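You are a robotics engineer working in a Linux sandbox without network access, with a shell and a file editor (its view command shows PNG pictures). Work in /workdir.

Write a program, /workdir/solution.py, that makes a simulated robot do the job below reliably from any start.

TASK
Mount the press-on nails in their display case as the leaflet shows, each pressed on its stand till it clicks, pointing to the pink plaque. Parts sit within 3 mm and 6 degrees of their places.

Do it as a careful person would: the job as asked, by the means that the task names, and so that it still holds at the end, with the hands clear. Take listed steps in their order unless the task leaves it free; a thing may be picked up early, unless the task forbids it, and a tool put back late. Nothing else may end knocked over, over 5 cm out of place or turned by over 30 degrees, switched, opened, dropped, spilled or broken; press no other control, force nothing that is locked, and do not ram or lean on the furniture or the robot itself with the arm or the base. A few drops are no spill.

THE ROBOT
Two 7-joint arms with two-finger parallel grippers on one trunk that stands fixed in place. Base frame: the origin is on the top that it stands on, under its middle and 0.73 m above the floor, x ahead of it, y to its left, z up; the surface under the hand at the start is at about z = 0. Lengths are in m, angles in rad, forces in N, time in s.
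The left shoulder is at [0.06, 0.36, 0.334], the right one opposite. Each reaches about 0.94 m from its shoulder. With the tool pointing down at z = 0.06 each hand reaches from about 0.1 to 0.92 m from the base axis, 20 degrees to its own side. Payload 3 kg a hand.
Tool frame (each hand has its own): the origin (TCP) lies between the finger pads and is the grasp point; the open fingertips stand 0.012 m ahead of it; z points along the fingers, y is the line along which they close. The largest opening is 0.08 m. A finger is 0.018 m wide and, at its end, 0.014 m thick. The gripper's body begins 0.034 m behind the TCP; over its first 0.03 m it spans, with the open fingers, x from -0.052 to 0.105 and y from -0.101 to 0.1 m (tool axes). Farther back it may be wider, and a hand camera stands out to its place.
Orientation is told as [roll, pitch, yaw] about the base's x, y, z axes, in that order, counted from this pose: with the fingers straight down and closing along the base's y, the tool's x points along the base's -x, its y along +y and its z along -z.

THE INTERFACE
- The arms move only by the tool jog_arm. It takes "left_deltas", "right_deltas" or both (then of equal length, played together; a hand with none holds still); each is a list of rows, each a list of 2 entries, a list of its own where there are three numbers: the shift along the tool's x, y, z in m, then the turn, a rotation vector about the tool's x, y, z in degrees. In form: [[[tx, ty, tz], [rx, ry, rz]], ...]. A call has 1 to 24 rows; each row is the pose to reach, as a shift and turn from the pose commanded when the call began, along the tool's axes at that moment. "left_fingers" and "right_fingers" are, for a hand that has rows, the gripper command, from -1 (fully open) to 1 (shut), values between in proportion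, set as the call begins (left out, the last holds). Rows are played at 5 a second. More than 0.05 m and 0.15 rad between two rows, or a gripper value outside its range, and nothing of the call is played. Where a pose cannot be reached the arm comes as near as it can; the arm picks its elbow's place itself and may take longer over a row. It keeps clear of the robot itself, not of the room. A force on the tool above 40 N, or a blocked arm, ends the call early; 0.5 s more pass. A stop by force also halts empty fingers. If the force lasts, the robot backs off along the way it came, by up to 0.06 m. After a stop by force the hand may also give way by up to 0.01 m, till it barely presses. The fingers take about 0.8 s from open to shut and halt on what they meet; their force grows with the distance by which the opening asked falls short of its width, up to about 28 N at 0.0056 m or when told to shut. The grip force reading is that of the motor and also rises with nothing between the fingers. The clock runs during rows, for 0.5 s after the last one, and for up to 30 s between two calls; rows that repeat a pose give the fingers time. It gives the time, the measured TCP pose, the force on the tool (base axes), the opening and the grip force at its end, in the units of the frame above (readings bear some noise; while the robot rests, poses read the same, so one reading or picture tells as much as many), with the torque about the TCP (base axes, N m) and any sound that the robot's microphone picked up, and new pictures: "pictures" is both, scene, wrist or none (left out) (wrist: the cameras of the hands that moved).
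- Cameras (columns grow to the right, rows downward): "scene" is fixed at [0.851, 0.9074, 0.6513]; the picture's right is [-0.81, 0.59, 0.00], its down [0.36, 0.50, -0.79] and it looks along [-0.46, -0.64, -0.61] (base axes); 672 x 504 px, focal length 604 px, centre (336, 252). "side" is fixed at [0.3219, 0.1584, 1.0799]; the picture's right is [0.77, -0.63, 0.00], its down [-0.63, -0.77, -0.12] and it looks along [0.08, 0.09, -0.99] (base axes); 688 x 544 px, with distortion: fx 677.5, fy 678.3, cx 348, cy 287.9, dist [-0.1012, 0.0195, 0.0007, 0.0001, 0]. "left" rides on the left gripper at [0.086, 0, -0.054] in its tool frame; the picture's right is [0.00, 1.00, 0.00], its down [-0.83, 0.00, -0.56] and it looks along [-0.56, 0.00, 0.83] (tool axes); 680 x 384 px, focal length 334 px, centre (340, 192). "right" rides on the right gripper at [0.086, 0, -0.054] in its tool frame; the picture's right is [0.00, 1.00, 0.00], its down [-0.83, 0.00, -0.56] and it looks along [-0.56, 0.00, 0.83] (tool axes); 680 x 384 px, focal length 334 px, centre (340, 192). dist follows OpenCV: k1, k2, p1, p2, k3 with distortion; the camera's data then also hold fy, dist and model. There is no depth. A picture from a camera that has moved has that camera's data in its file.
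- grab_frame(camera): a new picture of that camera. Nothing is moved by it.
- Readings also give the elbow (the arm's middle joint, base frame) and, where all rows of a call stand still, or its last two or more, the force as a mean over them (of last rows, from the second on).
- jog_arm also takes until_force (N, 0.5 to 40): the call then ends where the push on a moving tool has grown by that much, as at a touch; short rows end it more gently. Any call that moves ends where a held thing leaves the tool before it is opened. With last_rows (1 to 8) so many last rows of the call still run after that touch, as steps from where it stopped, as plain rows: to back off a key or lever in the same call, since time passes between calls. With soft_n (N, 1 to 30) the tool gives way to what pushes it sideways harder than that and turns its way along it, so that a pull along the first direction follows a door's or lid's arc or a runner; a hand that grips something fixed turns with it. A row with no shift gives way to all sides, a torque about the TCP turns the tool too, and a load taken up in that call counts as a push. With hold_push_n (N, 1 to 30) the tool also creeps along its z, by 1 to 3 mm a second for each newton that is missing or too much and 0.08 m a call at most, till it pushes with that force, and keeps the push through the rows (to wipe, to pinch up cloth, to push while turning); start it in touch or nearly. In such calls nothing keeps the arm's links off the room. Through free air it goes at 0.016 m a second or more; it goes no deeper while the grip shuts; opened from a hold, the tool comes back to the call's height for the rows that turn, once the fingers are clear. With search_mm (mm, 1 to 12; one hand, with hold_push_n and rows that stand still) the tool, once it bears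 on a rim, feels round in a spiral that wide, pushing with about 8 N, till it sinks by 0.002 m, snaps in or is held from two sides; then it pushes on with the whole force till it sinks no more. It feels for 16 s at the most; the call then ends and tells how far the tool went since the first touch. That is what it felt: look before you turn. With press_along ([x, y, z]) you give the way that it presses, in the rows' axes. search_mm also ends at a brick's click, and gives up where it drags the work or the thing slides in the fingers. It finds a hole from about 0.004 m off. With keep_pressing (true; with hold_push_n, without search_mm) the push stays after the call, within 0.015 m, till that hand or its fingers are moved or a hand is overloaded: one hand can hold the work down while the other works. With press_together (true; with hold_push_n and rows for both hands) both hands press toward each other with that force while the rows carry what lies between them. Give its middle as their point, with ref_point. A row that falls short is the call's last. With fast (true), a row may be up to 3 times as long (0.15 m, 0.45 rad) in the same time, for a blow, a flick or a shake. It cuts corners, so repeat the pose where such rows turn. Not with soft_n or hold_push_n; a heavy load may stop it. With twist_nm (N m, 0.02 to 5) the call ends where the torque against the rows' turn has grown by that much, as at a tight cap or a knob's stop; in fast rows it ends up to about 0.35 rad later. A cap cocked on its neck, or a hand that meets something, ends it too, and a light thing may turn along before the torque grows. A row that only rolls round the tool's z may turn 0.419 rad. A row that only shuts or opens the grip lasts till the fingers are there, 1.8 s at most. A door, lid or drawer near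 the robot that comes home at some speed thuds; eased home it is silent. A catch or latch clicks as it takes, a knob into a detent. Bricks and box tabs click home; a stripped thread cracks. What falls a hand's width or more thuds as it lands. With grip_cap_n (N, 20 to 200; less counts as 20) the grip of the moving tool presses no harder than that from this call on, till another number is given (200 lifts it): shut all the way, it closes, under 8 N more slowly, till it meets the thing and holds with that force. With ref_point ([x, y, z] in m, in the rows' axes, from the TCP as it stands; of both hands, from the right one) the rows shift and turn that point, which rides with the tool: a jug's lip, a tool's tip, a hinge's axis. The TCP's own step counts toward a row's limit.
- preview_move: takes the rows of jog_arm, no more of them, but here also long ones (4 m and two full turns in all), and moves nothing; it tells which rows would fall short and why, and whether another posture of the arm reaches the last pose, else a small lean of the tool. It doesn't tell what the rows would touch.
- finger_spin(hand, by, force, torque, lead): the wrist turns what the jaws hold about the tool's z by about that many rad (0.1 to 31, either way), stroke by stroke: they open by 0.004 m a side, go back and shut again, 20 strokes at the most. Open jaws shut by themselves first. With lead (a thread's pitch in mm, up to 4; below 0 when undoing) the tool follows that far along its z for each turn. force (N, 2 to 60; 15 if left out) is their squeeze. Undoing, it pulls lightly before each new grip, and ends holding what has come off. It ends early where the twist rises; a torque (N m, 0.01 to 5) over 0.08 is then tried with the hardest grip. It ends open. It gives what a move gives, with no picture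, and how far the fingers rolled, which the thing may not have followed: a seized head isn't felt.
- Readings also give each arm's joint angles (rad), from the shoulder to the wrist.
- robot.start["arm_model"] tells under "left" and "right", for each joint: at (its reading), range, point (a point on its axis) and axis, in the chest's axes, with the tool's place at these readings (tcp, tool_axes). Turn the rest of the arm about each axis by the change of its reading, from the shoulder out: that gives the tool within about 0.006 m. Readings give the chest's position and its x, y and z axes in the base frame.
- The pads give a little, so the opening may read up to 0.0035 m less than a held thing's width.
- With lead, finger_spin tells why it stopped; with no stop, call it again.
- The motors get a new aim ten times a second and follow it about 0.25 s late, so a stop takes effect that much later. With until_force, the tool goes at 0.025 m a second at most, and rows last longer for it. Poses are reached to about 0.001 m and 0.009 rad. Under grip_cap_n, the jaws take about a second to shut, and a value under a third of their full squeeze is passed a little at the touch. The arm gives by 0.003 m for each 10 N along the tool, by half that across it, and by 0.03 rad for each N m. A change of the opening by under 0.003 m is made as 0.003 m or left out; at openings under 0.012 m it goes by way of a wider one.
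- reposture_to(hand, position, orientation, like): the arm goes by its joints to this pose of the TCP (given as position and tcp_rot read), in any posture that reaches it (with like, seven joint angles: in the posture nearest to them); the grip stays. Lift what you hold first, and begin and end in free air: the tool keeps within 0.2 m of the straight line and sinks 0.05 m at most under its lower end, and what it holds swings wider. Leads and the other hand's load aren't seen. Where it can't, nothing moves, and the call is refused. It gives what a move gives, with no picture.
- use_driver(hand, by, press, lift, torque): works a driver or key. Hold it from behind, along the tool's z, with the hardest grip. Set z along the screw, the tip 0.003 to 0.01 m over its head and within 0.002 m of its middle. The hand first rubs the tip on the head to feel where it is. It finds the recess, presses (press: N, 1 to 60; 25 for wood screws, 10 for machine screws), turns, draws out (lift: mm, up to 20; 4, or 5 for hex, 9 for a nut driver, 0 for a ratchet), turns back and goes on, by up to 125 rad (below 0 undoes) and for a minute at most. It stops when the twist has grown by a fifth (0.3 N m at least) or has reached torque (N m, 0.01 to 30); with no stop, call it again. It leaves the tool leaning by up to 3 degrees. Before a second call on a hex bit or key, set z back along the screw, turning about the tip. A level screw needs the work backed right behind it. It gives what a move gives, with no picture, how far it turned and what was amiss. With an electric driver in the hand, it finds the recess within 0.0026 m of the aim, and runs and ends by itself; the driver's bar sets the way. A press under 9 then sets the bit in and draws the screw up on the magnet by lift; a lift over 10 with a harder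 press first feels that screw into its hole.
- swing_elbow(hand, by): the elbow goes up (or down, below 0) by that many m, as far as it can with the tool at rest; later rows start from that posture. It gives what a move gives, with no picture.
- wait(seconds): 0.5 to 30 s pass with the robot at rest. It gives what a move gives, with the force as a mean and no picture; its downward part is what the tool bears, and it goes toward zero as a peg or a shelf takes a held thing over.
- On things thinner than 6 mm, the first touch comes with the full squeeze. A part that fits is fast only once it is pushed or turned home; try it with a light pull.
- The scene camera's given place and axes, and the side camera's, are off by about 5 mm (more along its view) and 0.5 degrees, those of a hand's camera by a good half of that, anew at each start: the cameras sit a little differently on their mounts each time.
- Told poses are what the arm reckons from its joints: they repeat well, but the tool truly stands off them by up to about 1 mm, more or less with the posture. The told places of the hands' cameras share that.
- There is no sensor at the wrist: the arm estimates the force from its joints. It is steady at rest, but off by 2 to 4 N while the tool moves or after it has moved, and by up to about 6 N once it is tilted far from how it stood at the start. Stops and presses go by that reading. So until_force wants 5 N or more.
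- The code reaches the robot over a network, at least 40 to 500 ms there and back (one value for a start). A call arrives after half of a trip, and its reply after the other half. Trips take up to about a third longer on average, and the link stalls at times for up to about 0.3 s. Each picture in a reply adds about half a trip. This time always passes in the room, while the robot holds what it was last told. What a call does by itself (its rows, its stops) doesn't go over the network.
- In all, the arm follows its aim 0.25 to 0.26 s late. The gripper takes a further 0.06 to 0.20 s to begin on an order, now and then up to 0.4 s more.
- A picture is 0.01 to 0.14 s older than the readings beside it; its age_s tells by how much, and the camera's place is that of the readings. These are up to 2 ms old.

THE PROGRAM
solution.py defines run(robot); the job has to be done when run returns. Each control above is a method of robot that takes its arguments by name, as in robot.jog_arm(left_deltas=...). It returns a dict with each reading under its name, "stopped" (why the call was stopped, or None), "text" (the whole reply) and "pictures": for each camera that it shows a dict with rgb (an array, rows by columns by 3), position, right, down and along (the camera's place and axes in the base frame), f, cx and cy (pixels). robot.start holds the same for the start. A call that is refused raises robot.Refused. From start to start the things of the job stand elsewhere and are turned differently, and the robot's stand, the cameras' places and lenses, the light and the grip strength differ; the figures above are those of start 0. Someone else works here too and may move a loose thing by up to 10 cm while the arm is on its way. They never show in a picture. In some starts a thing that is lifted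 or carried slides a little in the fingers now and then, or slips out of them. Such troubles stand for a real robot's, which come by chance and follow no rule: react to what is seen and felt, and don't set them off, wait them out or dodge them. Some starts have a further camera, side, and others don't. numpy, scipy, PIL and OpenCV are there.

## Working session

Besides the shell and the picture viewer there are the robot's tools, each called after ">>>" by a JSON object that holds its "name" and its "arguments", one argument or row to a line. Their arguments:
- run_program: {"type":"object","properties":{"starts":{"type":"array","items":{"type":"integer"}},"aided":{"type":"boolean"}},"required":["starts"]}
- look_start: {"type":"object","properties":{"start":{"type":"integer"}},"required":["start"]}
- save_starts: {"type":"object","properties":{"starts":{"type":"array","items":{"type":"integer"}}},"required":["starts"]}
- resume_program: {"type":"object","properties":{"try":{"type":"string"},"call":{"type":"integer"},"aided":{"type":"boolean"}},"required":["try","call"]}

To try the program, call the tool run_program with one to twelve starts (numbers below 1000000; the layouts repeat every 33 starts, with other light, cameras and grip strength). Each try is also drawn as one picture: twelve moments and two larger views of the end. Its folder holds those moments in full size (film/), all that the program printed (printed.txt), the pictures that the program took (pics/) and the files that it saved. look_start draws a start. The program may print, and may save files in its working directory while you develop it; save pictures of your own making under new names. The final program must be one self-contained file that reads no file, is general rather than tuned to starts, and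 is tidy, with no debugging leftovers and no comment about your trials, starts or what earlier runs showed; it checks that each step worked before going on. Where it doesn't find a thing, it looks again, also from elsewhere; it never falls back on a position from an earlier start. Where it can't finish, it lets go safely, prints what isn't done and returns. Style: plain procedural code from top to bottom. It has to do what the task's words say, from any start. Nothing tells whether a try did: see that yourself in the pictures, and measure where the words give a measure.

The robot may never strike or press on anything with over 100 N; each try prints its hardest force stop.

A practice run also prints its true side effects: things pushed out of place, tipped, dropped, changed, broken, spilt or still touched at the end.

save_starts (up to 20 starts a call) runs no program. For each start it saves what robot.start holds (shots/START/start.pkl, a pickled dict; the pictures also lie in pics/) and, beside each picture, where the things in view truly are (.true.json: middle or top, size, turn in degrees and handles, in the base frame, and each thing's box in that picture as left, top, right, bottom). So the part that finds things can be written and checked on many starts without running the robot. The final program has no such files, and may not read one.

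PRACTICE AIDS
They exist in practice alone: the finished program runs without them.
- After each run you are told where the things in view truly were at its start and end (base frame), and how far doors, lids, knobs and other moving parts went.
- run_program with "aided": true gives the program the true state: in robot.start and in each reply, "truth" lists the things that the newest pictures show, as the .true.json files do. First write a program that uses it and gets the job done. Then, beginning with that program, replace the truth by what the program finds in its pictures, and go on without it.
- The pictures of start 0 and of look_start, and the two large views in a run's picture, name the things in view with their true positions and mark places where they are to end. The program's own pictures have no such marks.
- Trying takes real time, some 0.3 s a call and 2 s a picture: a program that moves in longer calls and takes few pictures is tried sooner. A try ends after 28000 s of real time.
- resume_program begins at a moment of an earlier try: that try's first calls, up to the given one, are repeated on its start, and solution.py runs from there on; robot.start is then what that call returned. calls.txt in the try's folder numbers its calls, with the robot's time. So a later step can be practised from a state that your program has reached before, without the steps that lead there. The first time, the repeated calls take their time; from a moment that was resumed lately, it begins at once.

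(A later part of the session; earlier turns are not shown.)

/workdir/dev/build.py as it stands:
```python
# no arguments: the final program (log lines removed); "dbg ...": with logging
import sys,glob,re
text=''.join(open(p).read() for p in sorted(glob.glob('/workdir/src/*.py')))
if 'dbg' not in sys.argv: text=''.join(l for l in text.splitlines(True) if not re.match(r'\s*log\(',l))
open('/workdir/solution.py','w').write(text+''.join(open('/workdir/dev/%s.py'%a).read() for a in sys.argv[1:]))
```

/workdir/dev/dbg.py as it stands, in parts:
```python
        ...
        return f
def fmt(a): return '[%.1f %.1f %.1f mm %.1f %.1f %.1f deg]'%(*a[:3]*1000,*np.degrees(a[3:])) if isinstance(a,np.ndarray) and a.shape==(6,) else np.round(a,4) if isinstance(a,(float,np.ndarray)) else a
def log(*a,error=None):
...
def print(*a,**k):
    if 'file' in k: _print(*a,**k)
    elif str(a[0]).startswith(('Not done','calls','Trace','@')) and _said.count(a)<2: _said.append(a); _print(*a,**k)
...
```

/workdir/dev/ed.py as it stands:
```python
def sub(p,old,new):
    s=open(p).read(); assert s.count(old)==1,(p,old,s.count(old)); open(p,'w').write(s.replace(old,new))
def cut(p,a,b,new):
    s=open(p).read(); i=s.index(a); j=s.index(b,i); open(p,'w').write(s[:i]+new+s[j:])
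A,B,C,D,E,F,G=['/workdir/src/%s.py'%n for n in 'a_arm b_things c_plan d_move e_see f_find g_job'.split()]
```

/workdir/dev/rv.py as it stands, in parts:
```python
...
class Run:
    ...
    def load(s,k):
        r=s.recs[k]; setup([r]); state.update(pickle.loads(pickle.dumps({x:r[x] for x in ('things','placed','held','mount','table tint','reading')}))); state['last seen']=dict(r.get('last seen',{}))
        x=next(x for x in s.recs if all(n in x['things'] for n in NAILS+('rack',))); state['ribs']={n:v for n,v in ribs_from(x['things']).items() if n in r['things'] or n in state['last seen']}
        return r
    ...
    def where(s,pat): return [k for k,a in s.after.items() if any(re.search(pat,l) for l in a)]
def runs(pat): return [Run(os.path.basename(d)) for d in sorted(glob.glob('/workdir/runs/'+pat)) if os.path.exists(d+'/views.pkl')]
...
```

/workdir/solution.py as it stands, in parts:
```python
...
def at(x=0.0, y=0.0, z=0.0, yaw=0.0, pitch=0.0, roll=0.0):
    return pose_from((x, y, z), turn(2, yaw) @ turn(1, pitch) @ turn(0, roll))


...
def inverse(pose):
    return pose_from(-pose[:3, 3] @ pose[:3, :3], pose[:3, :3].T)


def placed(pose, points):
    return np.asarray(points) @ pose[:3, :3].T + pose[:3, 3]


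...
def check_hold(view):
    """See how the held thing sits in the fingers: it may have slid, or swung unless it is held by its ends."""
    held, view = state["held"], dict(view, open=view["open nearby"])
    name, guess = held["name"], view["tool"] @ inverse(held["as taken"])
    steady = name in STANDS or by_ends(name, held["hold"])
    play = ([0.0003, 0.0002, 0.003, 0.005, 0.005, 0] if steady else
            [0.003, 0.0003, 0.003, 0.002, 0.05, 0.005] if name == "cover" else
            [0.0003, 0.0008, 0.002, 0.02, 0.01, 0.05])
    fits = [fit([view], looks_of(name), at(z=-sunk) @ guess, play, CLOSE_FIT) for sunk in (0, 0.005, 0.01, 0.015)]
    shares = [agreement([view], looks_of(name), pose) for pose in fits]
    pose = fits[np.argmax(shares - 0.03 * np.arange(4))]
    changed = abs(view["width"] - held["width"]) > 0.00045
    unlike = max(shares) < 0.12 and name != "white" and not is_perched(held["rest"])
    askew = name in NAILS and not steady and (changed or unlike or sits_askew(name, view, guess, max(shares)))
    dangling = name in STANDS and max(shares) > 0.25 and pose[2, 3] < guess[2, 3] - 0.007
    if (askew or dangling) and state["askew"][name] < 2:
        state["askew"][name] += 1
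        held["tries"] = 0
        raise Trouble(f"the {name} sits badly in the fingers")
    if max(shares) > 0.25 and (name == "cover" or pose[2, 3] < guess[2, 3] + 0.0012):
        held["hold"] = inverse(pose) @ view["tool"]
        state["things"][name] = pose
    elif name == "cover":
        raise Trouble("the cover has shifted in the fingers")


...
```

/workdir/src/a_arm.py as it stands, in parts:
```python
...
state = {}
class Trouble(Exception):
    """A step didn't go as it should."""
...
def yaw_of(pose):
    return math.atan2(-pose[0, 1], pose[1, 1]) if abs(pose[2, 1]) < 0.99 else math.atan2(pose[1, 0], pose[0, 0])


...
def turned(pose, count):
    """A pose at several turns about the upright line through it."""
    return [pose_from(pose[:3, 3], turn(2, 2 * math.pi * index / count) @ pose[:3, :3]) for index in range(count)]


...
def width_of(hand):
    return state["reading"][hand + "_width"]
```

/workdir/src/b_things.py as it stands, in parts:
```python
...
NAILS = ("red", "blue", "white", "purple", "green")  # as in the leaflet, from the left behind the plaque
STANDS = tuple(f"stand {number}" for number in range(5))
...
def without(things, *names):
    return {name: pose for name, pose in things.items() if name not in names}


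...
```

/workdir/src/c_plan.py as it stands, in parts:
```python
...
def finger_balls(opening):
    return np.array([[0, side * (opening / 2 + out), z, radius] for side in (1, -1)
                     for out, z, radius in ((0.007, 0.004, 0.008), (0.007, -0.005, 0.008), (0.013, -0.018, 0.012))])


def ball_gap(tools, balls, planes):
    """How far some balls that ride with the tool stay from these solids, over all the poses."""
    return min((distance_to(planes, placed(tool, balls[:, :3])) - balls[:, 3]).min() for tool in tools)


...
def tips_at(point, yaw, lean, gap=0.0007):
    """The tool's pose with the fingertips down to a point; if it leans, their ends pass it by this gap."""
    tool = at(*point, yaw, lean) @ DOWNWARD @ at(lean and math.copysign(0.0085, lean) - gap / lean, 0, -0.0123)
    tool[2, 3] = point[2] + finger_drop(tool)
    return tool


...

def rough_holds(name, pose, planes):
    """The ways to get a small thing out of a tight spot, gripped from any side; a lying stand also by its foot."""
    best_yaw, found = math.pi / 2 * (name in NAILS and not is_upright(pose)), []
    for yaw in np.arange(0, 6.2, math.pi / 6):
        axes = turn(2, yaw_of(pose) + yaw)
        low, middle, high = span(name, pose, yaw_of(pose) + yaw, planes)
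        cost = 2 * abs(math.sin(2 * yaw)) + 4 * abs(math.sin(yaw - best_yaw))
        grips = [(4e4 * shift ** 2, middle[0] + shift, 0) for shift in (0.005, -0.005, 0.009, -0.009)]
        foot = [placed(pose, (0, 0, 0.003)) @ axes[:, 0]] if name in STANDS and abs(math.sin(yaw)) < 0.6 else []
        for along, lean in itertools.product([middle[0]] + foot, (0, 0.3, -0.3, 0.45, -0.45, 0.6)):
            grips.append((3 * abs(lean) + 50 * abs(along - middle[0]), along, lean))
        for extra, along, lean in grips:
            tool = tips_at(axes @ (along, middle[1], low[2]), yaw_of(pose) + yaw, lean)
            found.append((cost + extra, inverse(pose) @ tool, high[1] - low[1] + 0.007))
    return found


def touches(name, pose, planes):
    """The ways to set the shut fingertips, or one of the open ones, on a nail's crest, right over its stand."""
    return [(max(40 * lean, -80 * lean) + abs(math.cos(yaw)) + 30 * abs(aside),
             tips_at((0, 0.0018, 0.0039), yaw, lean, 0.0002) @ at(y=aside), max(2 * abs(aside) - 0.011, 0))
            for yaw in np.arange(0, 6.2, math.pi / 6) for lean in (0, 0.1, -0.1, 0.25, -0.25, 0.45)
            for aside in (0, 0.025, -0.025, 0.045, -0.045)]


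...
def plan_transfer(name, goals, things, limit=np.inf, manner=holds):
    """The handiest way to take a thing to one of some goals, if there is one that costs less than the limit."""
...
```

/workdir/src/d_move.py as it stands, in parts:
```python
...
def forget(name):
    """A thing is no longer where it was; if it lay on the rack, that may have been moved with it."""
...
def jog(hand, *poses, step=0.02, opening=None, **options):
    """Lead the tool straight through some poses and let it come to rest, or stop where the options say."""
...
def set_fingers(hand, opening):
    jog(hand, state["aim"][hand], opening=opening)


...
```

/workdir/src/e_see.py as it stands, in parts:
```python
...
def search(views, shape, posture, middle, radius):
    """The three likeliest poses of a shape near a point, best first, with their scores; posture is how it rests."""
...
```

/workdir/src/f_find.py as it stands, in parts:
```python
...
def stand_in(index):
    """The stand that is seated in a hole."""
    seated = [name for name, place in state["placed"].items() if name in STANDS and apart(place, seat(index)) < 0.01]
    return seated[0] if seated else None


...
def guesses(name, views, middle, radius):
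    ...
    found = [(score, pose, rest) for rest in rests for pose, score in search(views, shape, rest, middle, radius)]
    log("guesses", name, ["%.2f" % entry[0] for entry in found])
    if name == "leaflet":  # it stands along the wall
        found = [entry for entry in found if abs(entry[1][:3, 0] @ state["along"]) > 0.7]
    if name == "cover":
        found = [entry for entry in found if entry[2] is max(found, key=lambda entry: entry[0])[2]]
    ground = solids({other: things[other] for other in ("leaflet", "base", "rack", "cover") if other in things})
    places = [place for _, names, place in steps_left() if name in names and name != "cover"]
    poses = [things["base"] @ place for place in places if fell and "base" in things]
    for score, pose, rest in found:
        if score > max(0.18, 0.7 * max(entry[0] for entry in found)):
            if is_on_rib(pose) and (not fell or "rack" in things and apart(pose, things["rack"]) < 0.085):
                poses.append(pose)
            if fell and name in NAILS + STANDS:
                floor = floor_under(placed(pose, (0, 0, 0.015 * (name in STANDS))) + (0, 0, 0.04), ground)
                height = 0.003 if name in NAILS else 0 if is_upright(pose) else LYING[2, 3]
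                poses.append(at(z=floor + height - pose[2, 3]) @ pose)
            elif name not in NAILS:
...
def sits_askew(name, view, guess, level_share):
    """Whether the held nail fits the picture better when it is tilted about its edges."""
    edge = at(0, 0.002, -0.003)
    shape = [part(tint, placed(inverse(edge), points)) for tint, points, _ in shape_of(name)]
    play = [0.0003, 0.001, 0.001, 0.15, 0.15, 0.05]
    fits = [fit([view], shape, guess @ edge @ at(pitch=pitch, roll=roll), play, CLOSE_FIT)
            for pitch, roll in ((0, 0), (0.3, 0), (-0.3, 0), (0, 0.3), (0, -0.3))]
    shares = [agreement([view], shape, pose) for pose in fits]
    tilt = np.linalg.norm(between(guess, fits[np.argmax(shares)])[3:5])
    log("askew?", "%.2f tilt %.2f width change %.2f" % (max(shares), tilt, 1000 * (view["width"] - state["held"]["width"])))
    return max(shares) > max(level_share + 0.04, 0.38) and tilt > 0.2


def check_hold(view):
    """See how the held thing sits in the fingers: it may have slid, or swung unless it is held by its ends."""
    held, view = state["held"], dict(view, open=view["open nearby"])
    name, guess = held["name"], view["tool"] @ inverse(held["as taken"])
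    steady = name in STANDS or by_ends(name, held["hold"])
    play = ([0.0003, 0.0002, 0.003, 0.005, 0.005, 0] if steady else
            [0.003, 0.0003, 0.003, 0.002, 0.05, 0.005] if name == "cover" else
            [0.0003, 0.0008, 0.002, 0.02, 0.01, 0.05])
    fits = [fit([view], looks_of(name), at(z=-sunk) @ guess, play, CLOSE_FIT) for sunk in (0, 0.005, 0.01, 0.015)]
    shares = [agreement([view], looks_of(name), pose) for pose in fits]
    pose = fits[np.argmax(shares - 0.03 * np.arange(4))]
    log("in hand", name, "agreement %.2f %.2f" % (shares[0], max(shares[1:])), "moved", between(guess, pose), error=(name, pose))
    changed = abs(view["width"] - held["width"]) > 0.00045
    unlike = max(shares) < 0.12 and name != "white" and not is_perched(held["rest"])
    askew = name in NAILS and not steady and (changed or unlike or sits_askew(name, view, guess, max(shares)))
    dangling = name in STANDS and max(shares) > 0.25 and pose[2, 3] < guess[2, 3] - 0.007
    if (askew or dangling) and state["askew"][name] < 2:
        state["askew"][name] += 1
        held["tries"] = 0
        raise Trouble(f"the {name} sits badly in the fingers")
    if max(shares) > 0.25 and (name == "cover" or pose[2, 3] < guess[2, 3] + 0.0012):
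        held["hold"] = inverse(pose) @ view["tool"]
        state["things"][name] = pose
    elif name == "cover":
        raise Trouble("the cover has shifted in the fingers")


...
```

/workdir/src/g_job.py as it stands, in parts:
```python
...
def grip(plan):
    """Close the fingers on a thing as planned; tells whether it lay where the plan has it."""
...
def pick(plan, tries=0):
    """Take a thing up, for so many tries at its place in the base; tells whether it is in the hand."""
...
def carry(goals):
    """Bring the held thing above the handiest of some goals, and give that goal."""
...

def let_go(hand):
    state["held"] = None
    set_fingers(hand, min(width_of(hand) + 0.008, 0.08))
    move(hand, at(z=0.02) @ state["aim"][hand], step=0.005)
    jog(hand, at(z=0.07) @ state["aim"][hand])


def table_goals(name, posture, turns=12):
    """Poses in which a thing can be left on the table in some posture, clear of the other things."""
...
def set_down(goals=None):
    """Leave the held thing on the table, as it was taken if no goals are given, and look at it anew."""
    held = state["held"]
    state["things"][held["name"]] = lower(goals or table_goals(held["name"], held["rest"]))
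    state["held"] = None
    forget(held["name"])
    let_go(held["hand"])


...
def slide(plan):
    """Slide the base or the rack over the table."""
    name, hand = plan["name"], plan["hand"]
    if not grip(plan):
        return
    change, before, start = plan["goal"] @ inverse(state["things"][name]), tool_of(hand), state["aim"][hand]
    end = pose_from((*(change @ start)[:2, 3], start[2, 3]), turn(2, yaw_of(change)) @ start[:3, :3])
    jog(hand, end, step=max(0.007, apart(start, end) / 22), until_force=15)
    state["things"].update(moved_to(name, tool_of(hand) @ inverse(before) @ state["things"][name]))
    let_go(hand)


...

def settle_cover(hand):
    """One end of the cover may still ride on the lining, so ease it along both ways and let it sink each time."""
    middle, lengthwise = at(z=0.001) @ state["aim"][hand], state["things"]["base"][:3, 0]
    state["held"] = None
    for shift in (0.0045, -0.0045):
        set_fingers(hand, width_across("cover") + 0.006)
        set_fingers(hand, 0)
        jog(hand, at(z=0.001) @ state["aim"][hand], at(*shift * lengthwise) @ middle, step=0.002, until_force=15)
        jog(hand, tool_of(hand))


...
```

View /tmp/v.png

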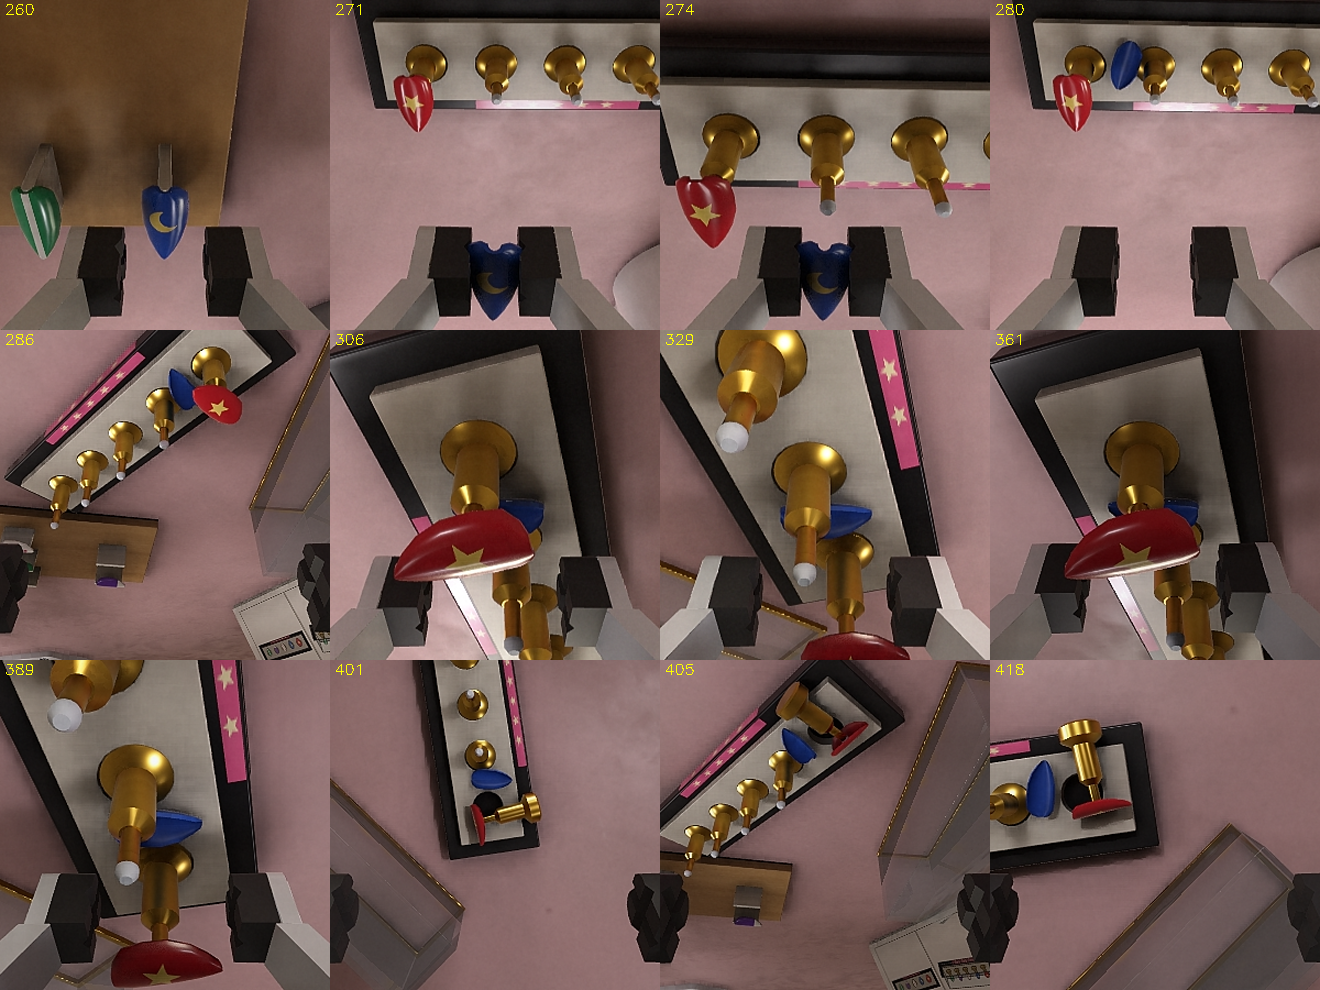

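```bash
cd /workdir; cat > /tmp/t5.py <<'E'
import sys; sys.path.insert(0,'/workdir/dev')
from rv import *
for d in sorted(glob.glob('/workdir/runs/0[4-7]*')):
    if not os.path.exists(d+'/views.pkl') or d.split('/')[-1][:3]<'044': continue
    try: recs=pickle.load(open(d+'/views.pkl','rb'))
    except Exception: continue
    base=None; seen={}
    for k,r in enumerate(recs):
        for t in r.get('truth') or []:
            if t['name']=='nail display base': base=at(*t['centre'][:2],0,math.radians(t['yaw']))
        for t in r.get('truth') or []:
            if 'tip' in t['name'] and base is not None:
                p=placed(inverse(base),t['centre'])
                if abs(p[0])<.11 and abs(p[1])<.035 and .012<p[2]<.045 and not r['held']:
                    seen.setdefault(t['name'].split()[0],[]).append((k,p))
    for n,s in seen.items():
        if len(s)>2:
            txt=open(d+'/printed.txt').read()
            print(d.split('/')[-1],n,s[0][0],s[-1][0],len(recs),np.round(1000*s[0][1]),np.round(1000*s[-1][1]),'NOTDONE' if 'Not done' in txt else '')
E
python3 /tmp/t5.py | head -50; for r in $(seq 44 74); do d=$(ls -d runs/0${r}_* | head -1); echo -n "$r:$(ls -d runs/0${r}_* | wc -l)$(grep -c '(test)' $d/solution.py | sed 's/^0$//; s/^[1-9].*/x/') "; done
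```

```text
044_start350 blue 73 148 149 [-38. -20.  24.] [-38. -20.  24.] NOTDONE
047_start430 purple 128 137 266 [23. 28. 20.] [23. 28. 20.] 
054_start524 purple 67 146 147 [34.  7. 34.] [34.  7. 34.] NOTDONE
066_start1030 green 214 292 299 [57. -2. 33.] [81. 11. 25.] 
066_start1032 blue 123 127 340 [-61. -12.  24.] [-61. -12.  24.] 
066_start1034 green 180 206 220 [55.  9. 24.] [59. -1. 24.] 
066_start1035 white 83 90 189 [-18.  -7.  24.] [-18.  -7.  24.] 
066_start1038 blue 77 87 247 [-56. -13.  24.] [-57.   1.  24.] 
066_start1038 green 170 232 247 [ 55. -15.  24.] [ 93. -11.  24.] 
066_start1041 blue 88 98 163 [-57.  18.  24.] [-60.   4.  24.] NOTDONE
066_start1041 white 119 162 163 [-31.  12.  25.] [-31.  12.  25.] NOTDONE
066_start1045 blue 70 223 224 [-59.  15.  24.] [-80.  11.  25.] 
066_start1047 blue 102 350 351 [-54. -10.  24.] [-50.  -7.  24.] 
066_start1050 purple 229 236 269 [21. -5. 24.] [21. -5. 24.] 
066_start1050 white 236 268 269 [-18.  21.  24.] [-18.  21.  24.] 
066_start1055 green 151 211 212 [52. 10. 24.] [47. 11. 26.] 
067_start1032 blue 57 75 205 [-41.  17.  24.] [-60.  20.  24.] NOTDONE
067_start1038 purple 154 185 302 [18. -3. 24.] [18. -5. 24.] NOTDONE
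067_start1041 blue 75 99 269 [-59. -13.  24.] [-68. -14.  24.] NOTDONE
067_start1041 purple 144 163 269 [ 10. -10.  24.] [13. -2. 25.] NOTDONE
067_start1047 purple 170 187 312 [13. -2. 24.] [13. -2. 24.] 
067_start1050 blue 57 72 243 [-60.   3.  24.] [-60.   3.  24.] 
067_start1050 green 184 221 243 [58. -9. 24.] [ 68. -14.  24.] 
067_start1053 white 119 275 276 [-14.  -1.  25.] [-17.  -3.  24.] 
067_start1055 green 168 175 243 [57.  0. 24.] [57.  0. 24.] 
068_start716 purple 97 127 238 [35.  9. 32.] [50. 11. 24.] NOTDONE
069_start729 blue 87 99 145 [-32. -22.  24.] [-32. -22.  24.] 
070_start740 purple 80 103 160 [ 45. -23.  24.] [ 45. -23.  24.] 
072_start762 blue 262 347 348 [-37. -13.  31.] [-58.  -6.  24.] 
44:12 45:12 46:6 47:12x 48:11x 49:12 50:12 51:12 52:12 53:8 54:12 55:12 56:8x 57:12 58:12 59:6 60:2 61:1 62:2 63:4 64:4 65:12 66:12x 67:12x 68:12 69:12 70:12 71:12x 72:12x 73:12 74:12 
```

```bash
cd /workdir; cat > /tmp/t6.py <<'E'
import glob,re,collections
import numpy as np
N='red blue white purple green'.split()
rows=[]
for f in sorted(glob.glob('/workdir/runs/0[5-7]*/log.txt')):
    run=f.split('/')[-2]
    if run[:3] in ('050','066','067'): continue
    cur=None; hand=[]; ask=[]; low=None; w=None
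    for l in open(f):
        m=re.match(r'# after grip .*\] (\S+) asked',l)
        if m: w=m[1]; hand=[]; ask=[]; low=None; cur=None
        m=re.match(r'# in hand (\w+) agreement (\S+) (\S+) moved \[(.*?)\](.*)',l)
        if m and m[1] in N: cur=m[1]; hand=[m[2],m[3],m[4],m[5]]
        m=re.match(r'# askew\? (.*)',l)
        if m: ask.append(m[1])
        m=re.match(r'# lowered .*\[(.*?)\]',l)
        if m: low=m[1]
        if 'TROUBLE' in l: cur=None
        m=re.match(r'# placed (\w+) agreement (\S+) .*?\](.*)',l)
        if m and m[1]==cur and low:
            e=re.search(r'err (\S+) (\S+) (\S+)',m[3])
            fell=e and abs(float(e[3]))>5
            rows.append((fell,run,cur,w,hand,ask[-1:],low)); cur=None
print(len(rows),sum(bool(r[0]) for r in rows))
for r in rows:
    if r[0]: print(*r[1:])
print(collections.Counter(r[2] for r in rows))
import pickle; pickle.dump(rows,open('/tmp/rows.pkl','wb')) if 0 else None
tl=[(bool(r[0]),int(re.search(r'true tilt (\d+)',r[4][3])[1])) for r in rows if 'true tilt' in r[4][3]]
for lo,hi in ((0,3),(3,6),(6,10),(10,15),(15,25),(25,200)): print(lo,hi,sum(lo<=t<hi for f,t in tl),sum(f for f,t in tl if lo<=t<hi))
E
python3 /tmp/t6.py | cut -c1-290 | head -40
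```

```text
471 4
052_start519 white 0.0135 ['0.50', '0.12', '-0.0 -0.0 -0.4 mm 0.0 -0.0 0.2 deg', ' | err 0.3 -0.1 0.2 yaw -0 tilt 0 true tilt 19'] ['0.60 tilt 0.10 width change -0.30'] -0.2 -0.1 -0.2 mm 0.0 0.1 0.2 deg
058_start631 red 0.0156 ['0.64', '0.17', '-0.0 0.3 0.7 mm -1.8 -0.0 -0.6 deg', ' | err 0.2 0.0 0.1 yaw -0 tilt 2 true tilt 1'] ['0.63 tilt 0.04 width change 0.00'] 0.0 1.1 0.1 mm 0.1 0.1 -0.0 deg
068_start716 purple 0.0129 ['0.34', '0.04', '-0.0 -0.0 0.3 mm -0.1 -0.0 0.2 deg', ' | err -0.1 -0.0 0.7 yaw 0 tilt 1 true tilt 0'] ['0.42 tilt 0.04 width change 0.00'] -0.6 0.0 0.8 mm 0.1 0.2 -0.0 deg
070_start740 purple 0.0129 ['0.29', '0.17', '-0.0 -0.1 0.4 mm 0.1 -0.0 0.1 deg', ' | err -0.1 0.8 0.8 yaw 1 tilt 0 true tilt 19'] ['0.35 tilt 0.29 width change -0.30'] 0.5 0.2 1.4 mm 0.0 0.0 0.2 deg
Counter({'red': 105, 'blue': 99, 'white': 94, 'purple': 89, 'green': 84})
0 3 390 2
3 6 64 0
6 10 10 0
10 15 2 0
15 25 5 2
25 200 0 0
```

```bash
cd /workdir; cat >> /tmp/t6.py <<'E'
print('----')
T=collections.defaultdict(list)
for r in rows:
    m=re.search(r'true tilt (\d+)',r[4][3])
    if m and r[5]:
        wc=float(r[5][0].split()[-1]); T[round(wc,1)].append(int(m[1]))
        if int(m[1])>=9: print(*r)
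for k in sorted(T): print(k,len(T[k]),sorted(T[k])[-14:])
W=collections.defaultdict(collections.Counter)
for r in rows:
    if r[5]: W[r[2]][r[3]]+=1
for n in W: print(n,sorted(W[n].items()))
E
python3 /tmp/t6.py | sed -n '/----/,$p' | cut -c1-260 | head -40; python3 - <<'E'
import cv2,glob,numpy as np
ims=[]
for r,k in (('074_start786',271),('074_start786',274),('073_start779',230),('073_start779',232)):
    f=glob.glob('/workdir/runs/%s/pics/%03d_*.png'%(r,k))[0]; im=cv2.imread(f)[264:384,280:400]; im=cv2.resize((255*(im/255)**.6).astype('uint8'),(330,330),interpolation=cv2.INTER_CUBIC)
    cv2.putText(im,str(k),(4,14),0,0.5,(0,255,255),1); ims.append(im)
cv2.imwrite('/tmp/v.png',np.hstack(ims))
E
```

```text
----
False 051_start504 purple 0.0129 ['0.24', '0.10', '-0.0 -0.1 0.3 mm 0.2 -0.0 -1.2 deg', ' | err 0.8 -0.9 1.3 yaw -1 tilt 0 true tilt 22'] ['0.34 tilt 0.34 width change 0.00'] 0.1 -0.2 1.2 mm 0.0 -0.1 0.1 deg
True 052_start519 white 0.0135 ['0.50', '0.12', '-0.0 -0.0 -0.4 mm 0.0 -0.0 0.2 deg', ' | err 0.3 -0.1 0.2 yaw -0 tilt 0 true tilt 19'] ['0.60 tilt 0.10 width change -0.30'] -0.2 -0.1 -0.2 mm 0.0 0.1 0.2 deg
False 057_start544 purple 0.0128 ['0.12', '0.17', '-0.0 -0.3 -1.3 mm 0.1 0.0 -0.7 deg', ' | err -0.8 -0.2 -1.0 yaw -1 tilt 0 true tilt 21'] ['0.25 tilt 0.32 width change -0.40'] 0.5 -0.1 -0.2 mm -0.1 -0.1 -0.3 deg
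False 058_start613 blue 0.0125 ['0.43', '0.66', '-0.3 0.7 -1.5 mm -0.0 -0.0 -1.7 deg', ' | err 1.1 1.5 -0.9 yaw -2 tilt 0 true tilt 10'] ['0.67 tilt 0.22 width change 0.00'] -0.7 0.2 1.4 mm -0.1 0.0 0.1 deg
False 069_start727 blue 0.0127 ['0.58', '0.38', '-0.0 0.0 0.1 mm -0.1 -0.0 -0.6 deg', ' | err -0.0 -0.3 0.4 yaw -1 tilt 0 true tilt 12'] ['0.62 tilt 0.08 width change 0.00'] 0.7 0.7 2.4 mm -0.3 0.0 0.1 deg
False 070_start738 purple 0.0129 ['0.46', '0.04', '0.0 0.2 0.9 mm -0.4 -0.0 -0.9 deg', ' | err -0.2 -0.5 0.8 yaw -1 tilt 0 true tilt 15'] ['0.63 tilt 0.16 width change 0.00'] -0.3 -0.3 2.8 mm 0.4 -0.0 -0.1 deg
True 070_start740 purple 0.0129 ['0.29', '0.17', '-0.0 -0.1 0.4 mm 0.1 -0.0 0.1 deg', ' | err -0.1 0.8 0.8 yaw 1 tilt 0 true tilt 19'] ['0.35 tilt 0.29 width change -0.30'] 0.5 0.2 1.4 mm 0.0 0.0 0.2 deg
-0.4 3 [1, 4, 21]
-0.3 4 [1, 2, 19, 19]
-0.2 3 [0, 0, 2]
-0.1 5 [1, 2, 2, 4, 7]
0.0 414 [5, 6, 6, 6, 6, 6, 7, 7, 7, 8, 10, 12, 15, 22]
0.1 1 [2]
0.2 2 [1, 2]
red [('0.0151', 1), ('0.0152', 2), ('0.0153', 3), ('0.0154', 5), ('0.0155', 9), ('0.0156', 19), ('0.0157', 11), ('0.0158', 11), ('0.0159', 9), ('0.016', 13), ('0.0161', 5), ('0.0162', 2), ('0.0163', 2), ('0.0164', 1)]
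blue [('0.0122', 3), ('0.0123', 2), ('0.0124', 1), ('0.0125', 8), ('0.0126', 15), ('0.0127', 12), ('0.0128', 9), ('0.0129', 13), ('0.013', 11), ('0.0131', 3), ('0.0132', 1), ('0.0133', 1), ('0.0134', 1), ('0.0135', 1)]
purple [('0.0122', 3), ('0.0123', 2), ('0.0124', 3), ('0.0125', 9), ('0.0126', 19), ('0.0127', 16), ('0.0128', 8), ('0.0129', 15), ('0.013', 9), ('0.0132', 1)]
green [('0.0112', 1), ('0.0113', 2), ('0.0114', 2), ('0.0115', 6), ('0.0116', 8), ('0.0117', 12), ('0.0118', 12), ('0.0119', 12), ('0.012', 15), ('0.0121', 1), ('0.0122', 6), ('0.0123', 1), ('0.0124', 1), ('0.0125', 2)]
white [('0.0131', 1), ('0.0132', 1), ('0.0133', 1), ('0.0134', 5), ('0.0135', 11), ('0.0136', 16), ('0.0137', 22), ('0.0138', 11), ('0.0139', 10), ('0.014', 8), ('0.0141', 3), ('0.0143', 3)]
```

View /tmp/v.png

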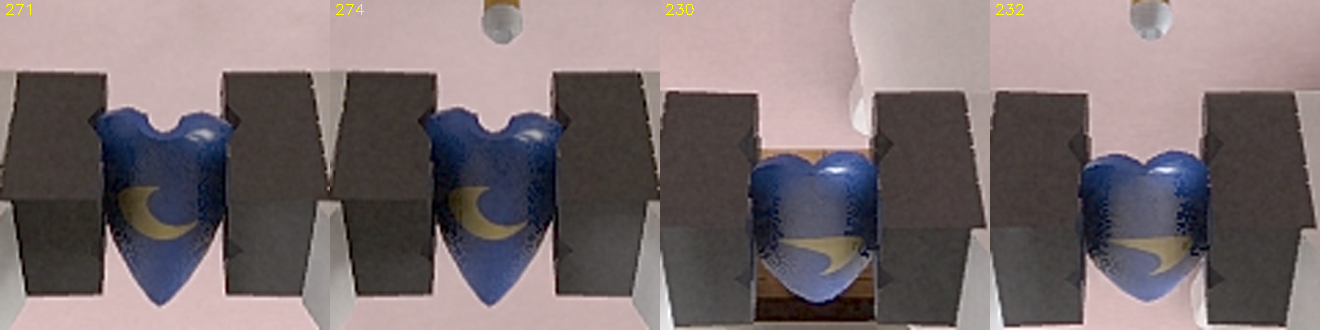

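```bash
cd /workdir; diff solution.py old/solution_074.py && echo same; cat >> /tmp/t6.py <<'E'
print('====')
for r in rows:
    m=re.search(r'true tilt (\d+)',r[4][3])
    if m and r[5]:
        p=r[5][0].split(); sh,tilt=float(p[0]),float(p[2]); lev=max(float(r[4][0]),float(r[4][1]))
        if tilt>0.14 and sh>lev+.04 or sh>lev+.12: print(r[1],r[2],'level',lev,'free',sh,'tilt',tilt,'true',m[1],'FELL' if r[0] else '')
E
python3 /tmp/t6.py | sed -n '/====/,$p' | head -50
cat > /tmp/t7.py <<'E'
import sys; sys.path.insert(0,'/workdir/dev')
from rv import *
def cut_(f,t):
    im=cv2.imread(f)[264:384,280:400]; im=cv2.resize((255*(im/255)**.6).astype('uint8'),(240,240),interpolation=cv2.INTER_CUBIC); cv2.putText(im,t,(4,14),0,0.5,(0,0,0),1); return im
ims=[cut_(glob.glob('/workdir/runs/074_start786/pics/274_*.png')[0],'786')]
for R in runs('06[89]*')+runs('070*')+runs('05[78]*'):
    for k in R.where('in hand blue')[1:2]:
        r=R.load(k); h=r['held']
        if not h or h['name']!='blue': continue
        if abs(h['as taken'][2,0])<.04 and h['as taken'][1,0]>.9 or abs(h['as taken'][2,0])<.04 and h['as taken'][1,0]<-.9:
            l=[l for l in R.after[k] if 'in hand' in l][0]; m=re.search(r'true tilt (\d+)',l)
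            ims.append(cut_(R.files[k],'%s %d t%s'%(R.d[-3:],round(h['as taken'][1,0]),m and m[1])))
    if len(ims)>=10: break
ims+=[0*ims[0]]*(10-len(ims))
cv2.imwrite('/tmp/v.png',np.vstack([np.hstack(ims[:5]),np.hstack(ims[5:10])]))
E
cd dev; python3 /tmp/t7.py
```

```text
same
====
051_start499 green level 0.4 free 0.71 tilt 0.06 true 2 
051_start502 purple level 0.19 free 0.33 tilt 0.05 true 1 
051_start504 purple level 0.24 free 0.34 tilt 0.34 true 22 
051_start507 white level 0.43 free 0.58 tilt 0.06 true 2 
051_start507 green level 0.6 free 0.74 tilt 0.05 true 3 
052_start510 blue level 0.51 free 0.7 tilt 0.03 true 1 
052_start513 red level 0.26 free 0.32 tilt 0.52 true 1 
052_start515 purple level 0.47 free 0.65 tilt 0.05 true 1 
052_start517 purple level 0.27 free 0.49 tilt 0.13 true 3 
055_start540 white level 0.35 free 0.51 tilt 0.07 true 3 
055_start541 white level 0.24 free 0.47 tilt 0.03 true 2 
057_start543 red level 0.65 free 0.79 tilt 0.04 true 1 
057_start544 purple level 0.17 free 0.25 tilt 0.32 true 21 
057_start550 green level 0.55 free 0.7 tilt 0.06 true 3 
058_start565 green level 0.42 free 0.69 tilt 0.07 true 1 
058_start598 purple level 0.12 free 0.35 tilt 0.12 true 0 
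058_start613 green level 0.32 free 0.51 tilt 0.1 true 8 
058_start631 green level 0.42 free 0.68 tilt 0.09 true 6 
058_start664 green level 0.48 free 0.63 tilt 0.06 true 1 
068_start712 white level 0.26 free 0.33 tilt 0.26 true 0 
068_start715 purple level 0.39 free 0.53 tilt 0.07 true 1 
068_start719 green level 0.34 free 0.54 tilt 0.06 true 2 
069_start725 purple level 0.33 free 0.46 tilt 0.04 true 2 
069_start728 purple level 0.28 free 0.45 tilt 0.17 true 2 
070_start736 purple level 0.21 free 0.35 tilt 0.13 true 3 
070_start738 purple level 0.46 free 0.63 tilt 0.16 true 15 
070_start739 white level 0.53 free 0.58 tilt 0.16 true 1 
070_start740 purple level 0.29 free 0.35 tilt 0.29 true 19 FELL
070_start742 purple level 0.21 free 0.33 tilt 0.07 true 4 
070_start742 green level 0.47 free 0.59 tilt 0.15 true 2 
```

View /tmp/v.png

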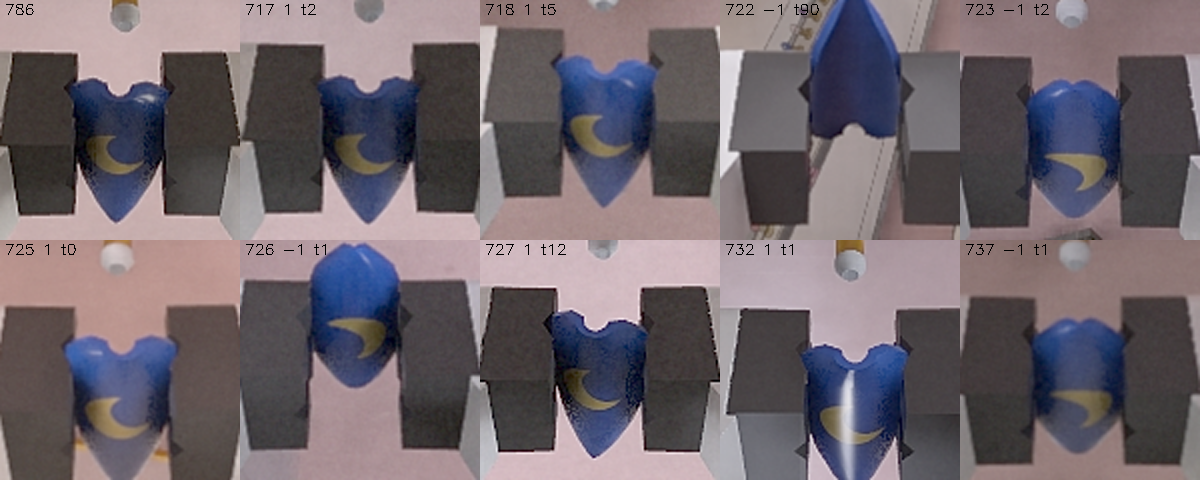

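```bash
cd /workdir; cp -r src old/src_074; cat > /tmp/e3.py <<'E'
import sys; sys.path.insert(0,'/workdir/dev')
from ed import *
sub(F,'''    return max(shares) > max(level_share + 0.04, 0.38) and tilt > 0.2
''','''    return max(shares) > max(level_share + 0.04, 0.24) and tilt > (0.2 if max(shares) > 0.38 else 0.28)
''')
sub(F,'''held["width"]) > 0.00045''','''held["width"]) > 0.00025''')
sub(F,'''    poses = [things["base"] @ place for place in places if fell and "base" in things]
''','''    poses = [pose for place in places if fell and "base" in things
             for pose in turned(things["base"] @ place, 3 if name in state["clicked"] else 1)]
''')
sub(C,'''        for extra, along, lean in grips:
            tool = tips_at(axes @ (along, middle[1], low[2]), yaw_of(pose) + yaw, lean)
            found.append((cost + extra, inverse(pose) @ tool, high[1] - low[1] + 0.007))
''','''        closed_pads = finger_balls(high[1] - low[1] - 0.005)[1::3]
        for extra, along, lean in grips:
            tool = tips_at(axes @ (along, middle[1], low[2]), yaw_of(pose) + yaw, lean)
            if ball_gap([at(z=0.01) @ tool], closed_pads, planes) > 0:  # else they could catch under a mounted nail
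                found.append((cost + extra, inverse(pose) @ tool, high[1] - low[1] + 0.007))
''')
sub(G,'''def let_go(hand):
    state["held"] = None
    set_fingers(hand, min(width_of(hand) + 0.008, 0.08))
''','''def let_go(hand, name):
    """Open the fingers and rise; where a stand may have come out with its nail on, they have to pass that too."""
    state["held"], with_nail = None, name in STANDS and state["clicked"] - set(state["placed"])
    set_fingers(hand, 0.037 if with_nail else min(width_of(hand) + 0.008, 0.08))
''')
sub(G,'''    let_go(held["hand"])''','''    let_go(held["hand"], held["name"])''')
sub(G,'''@ state["things"][name]))
    let_go(hand)''','''@ state["things"][name]))
    let_go(hand, name)''')
sub(G,'''        settle_cover(hand)
    let_go(hand)''','''        settle_cover(hand)
    let_go(hand, name)''')
E
python3 /tmp/e3.py; grep -n "let_go" src/*.py dev/dbg.py; cat dev/exp_drop3.py | head -50
cat > /tmp/t8.py <<'E'
import sys; sys.path.insert(0,'/workdir/dev')
from rv import *
import off
src=open('/workdir/old/src_074/c_plan.py').read(); i=src.index('def rough_holds'); j=src.index('def touches')
exec(src[i:j].replace('def rough_holds','def old_rough'),off.__dict__)
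n=same=0
for R in runs('06[6-9]*')+runs('07[012]*'):
    seen=set()
    for k in R.where('after grip.*rough_holds'):
        m=[re.match(r'confirm (stand \d|\w+)',l) for l in R.after[k]]; m=[x for x in m if x]
        if not m: continue
        name=m[0][1]
        if name in seen: continue
        seen.add(name); R.load(k-1); th=state['things']
        if name not in th: continue
        g=table_goals(name,th[name])
        a=plan_transfer(name,g,th,manner=off.old_rough)['cost']; b=plan_transfer(name,g,th,manner=rough_holds)['cost']; n+=1
        if abs(a-b)>.01: print(R.d[-13:],name,th[name][:3,3]*1000,'%.1f %.1f'%(a,b),flush=True)
print(n)
E
cd dev; timeout 550 python3 /tmp/t8.py 2>&1 | tail -20
```

```text
src/g_job.py:107:def let_go(hand, name):
src/g_job.py:139:    let_go(held["hand"], held["name"])
src/g_job.py:279:    let_go(hand, name)
src/g_job.py:432:    let_go(hand, name)

# ---- development only: the program itself lets nails fall into tight spots, to practise getting them out
_carry=carry; _dropped=set(); _skip=set(); _rng=[]
def carry(goals):
    held=state['held']; n,hand=held['name'],held['hand']; th=state['things']
    if not _rng: _rng.append(np.random.default_rng(int(1e6*sum(state['robot'].start['pictures']['scene']['position']))%99991))
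    rng=_rng[0]
    if n not in _dropped and n in NAILS:
        aim=state['aim'][hand]; u=rng.random()
        if u<.3 or n=='red':
            d=th['rack'][:2,0]*rng.choice((-1,1))*rng.uniform(.006,.02); jog(hand,at(*d,-.065)@aim)
        elif goals[0][2,3]>.05:
            _carry(goals); jog(hand,at(*th['base'][:2,0]*-rng.uniform(.014,.021)+rng.normal(0,.002,2),-.062)@state['aim'][hand])
        else: return _carry(goals)
        _dropped.add(n); log('DROP',n,'%.2f'%u); state['fetches'][n]=1
        state['held']=None; set_fingers(hand,width_of(hand)+.01); forget(n)
        raise Trouble(f'the {n} slipped out (test)')
    return _carry(goals)
_steps=steps_left; _missing=missing; _back=back_off; _count=collections.Counter()
def steps_left(): return [s for s in _steps() if s[1][0] not in _skip and s[0]!='cover']
def missing(): return [n for n in _missing() if n not in _skip]
def back_off():
    if steps_left():
        n=steps_left()[0][1][0]; _count[n]+=1
        if n in NAILS and not state['held'] and (_count[n]>30 or state['setbacks']>8): _skip.add(n); print('@skipped',n); log('TROUBLE skipped',n)
    _back()
066_start1030 purple [ 244.95 -121.74   13.58] 2.6 4.8
066_start1047 white [227.7  125.75  12.52] 9.5 inf
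067_start1034 white [ 386.88 -450.93   13.01] 11.3 inf
067_start1041 purple [ 196.89 -119.14   23.61] 6.9 11.3
067_start1047 purple [350.3  216.41  24.01] 7.9 9.1
067_start1050 green [274.38 234.01  23.56] 9.0 9.2
067_start1053 red [ 543.03 -324.78   13.06] 5.5 6.3
067_start1053 green [ 409.55 -404.68   13.08] 3.5 6.0
54
```

```bash
cd /workdir; sed -i 's/ball_gap(\[at(z=0.01) @ tool\], closed_pads, planes) > 0:  # else they could catch/ball_gap([at(z=0.015) @ tool], closed_pads, planes) > 0:  # else they could catch/' src/c_plan.py
cat > dev/exp_capped.py <<'E'

# ---- development only: the program itself pulls a stand out by its nail and lets it fall, to practise putting it back
_press=press_on; _done=set(); _steps=steps_left
def steps_left(): return [s for s in _steps() if s[1][0] not in ('white','purple','green','cover')]
def press_on(name):
    _press(name)
    if name in state['clicked'] and name not in _done:
        _done.add(name); th=state['things']; stand=stand_in(NAILS.index(name))
        goals=[at(z=.045)@g for g in table_goals(name,th[name])]
        plan=plan_transfer(name,goals,without(th,stand))
        if plan['cost']==np.inf: print('@no plan'); return
        forget(stand); del state['placed'][name]
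        if pick(plan):
            hand=plan['hand']; carry(goals); aim=at(z=-.08)@state['aim'][hand]
            jog(hand,aim@at(pitch=-.25,roll=.4*(name=='blue')))
            log('DROP',name); state['held']=None; set_fingers(hand,.06); forget(name); state['last seen'][stand]=state['last seen'][name]
            raise Trouble(f'the {name} was pulled out (test)')
E
cd dev; timeout 550 python3 /tmp/t8.py 2>&1 | tail -8; cd ..; python3 dev/build.py dbg exp_capped; python3 -c "import solution"
```

```text
067_start1041 purple [ 196.89 -119.14   23.61] 6.9 11.3
067_start1047 purple [350.3  216.41  24.01] 7.9 9.1
067_start1050 green [274.38 234.01  23.56] 9.0 9.2
54
```

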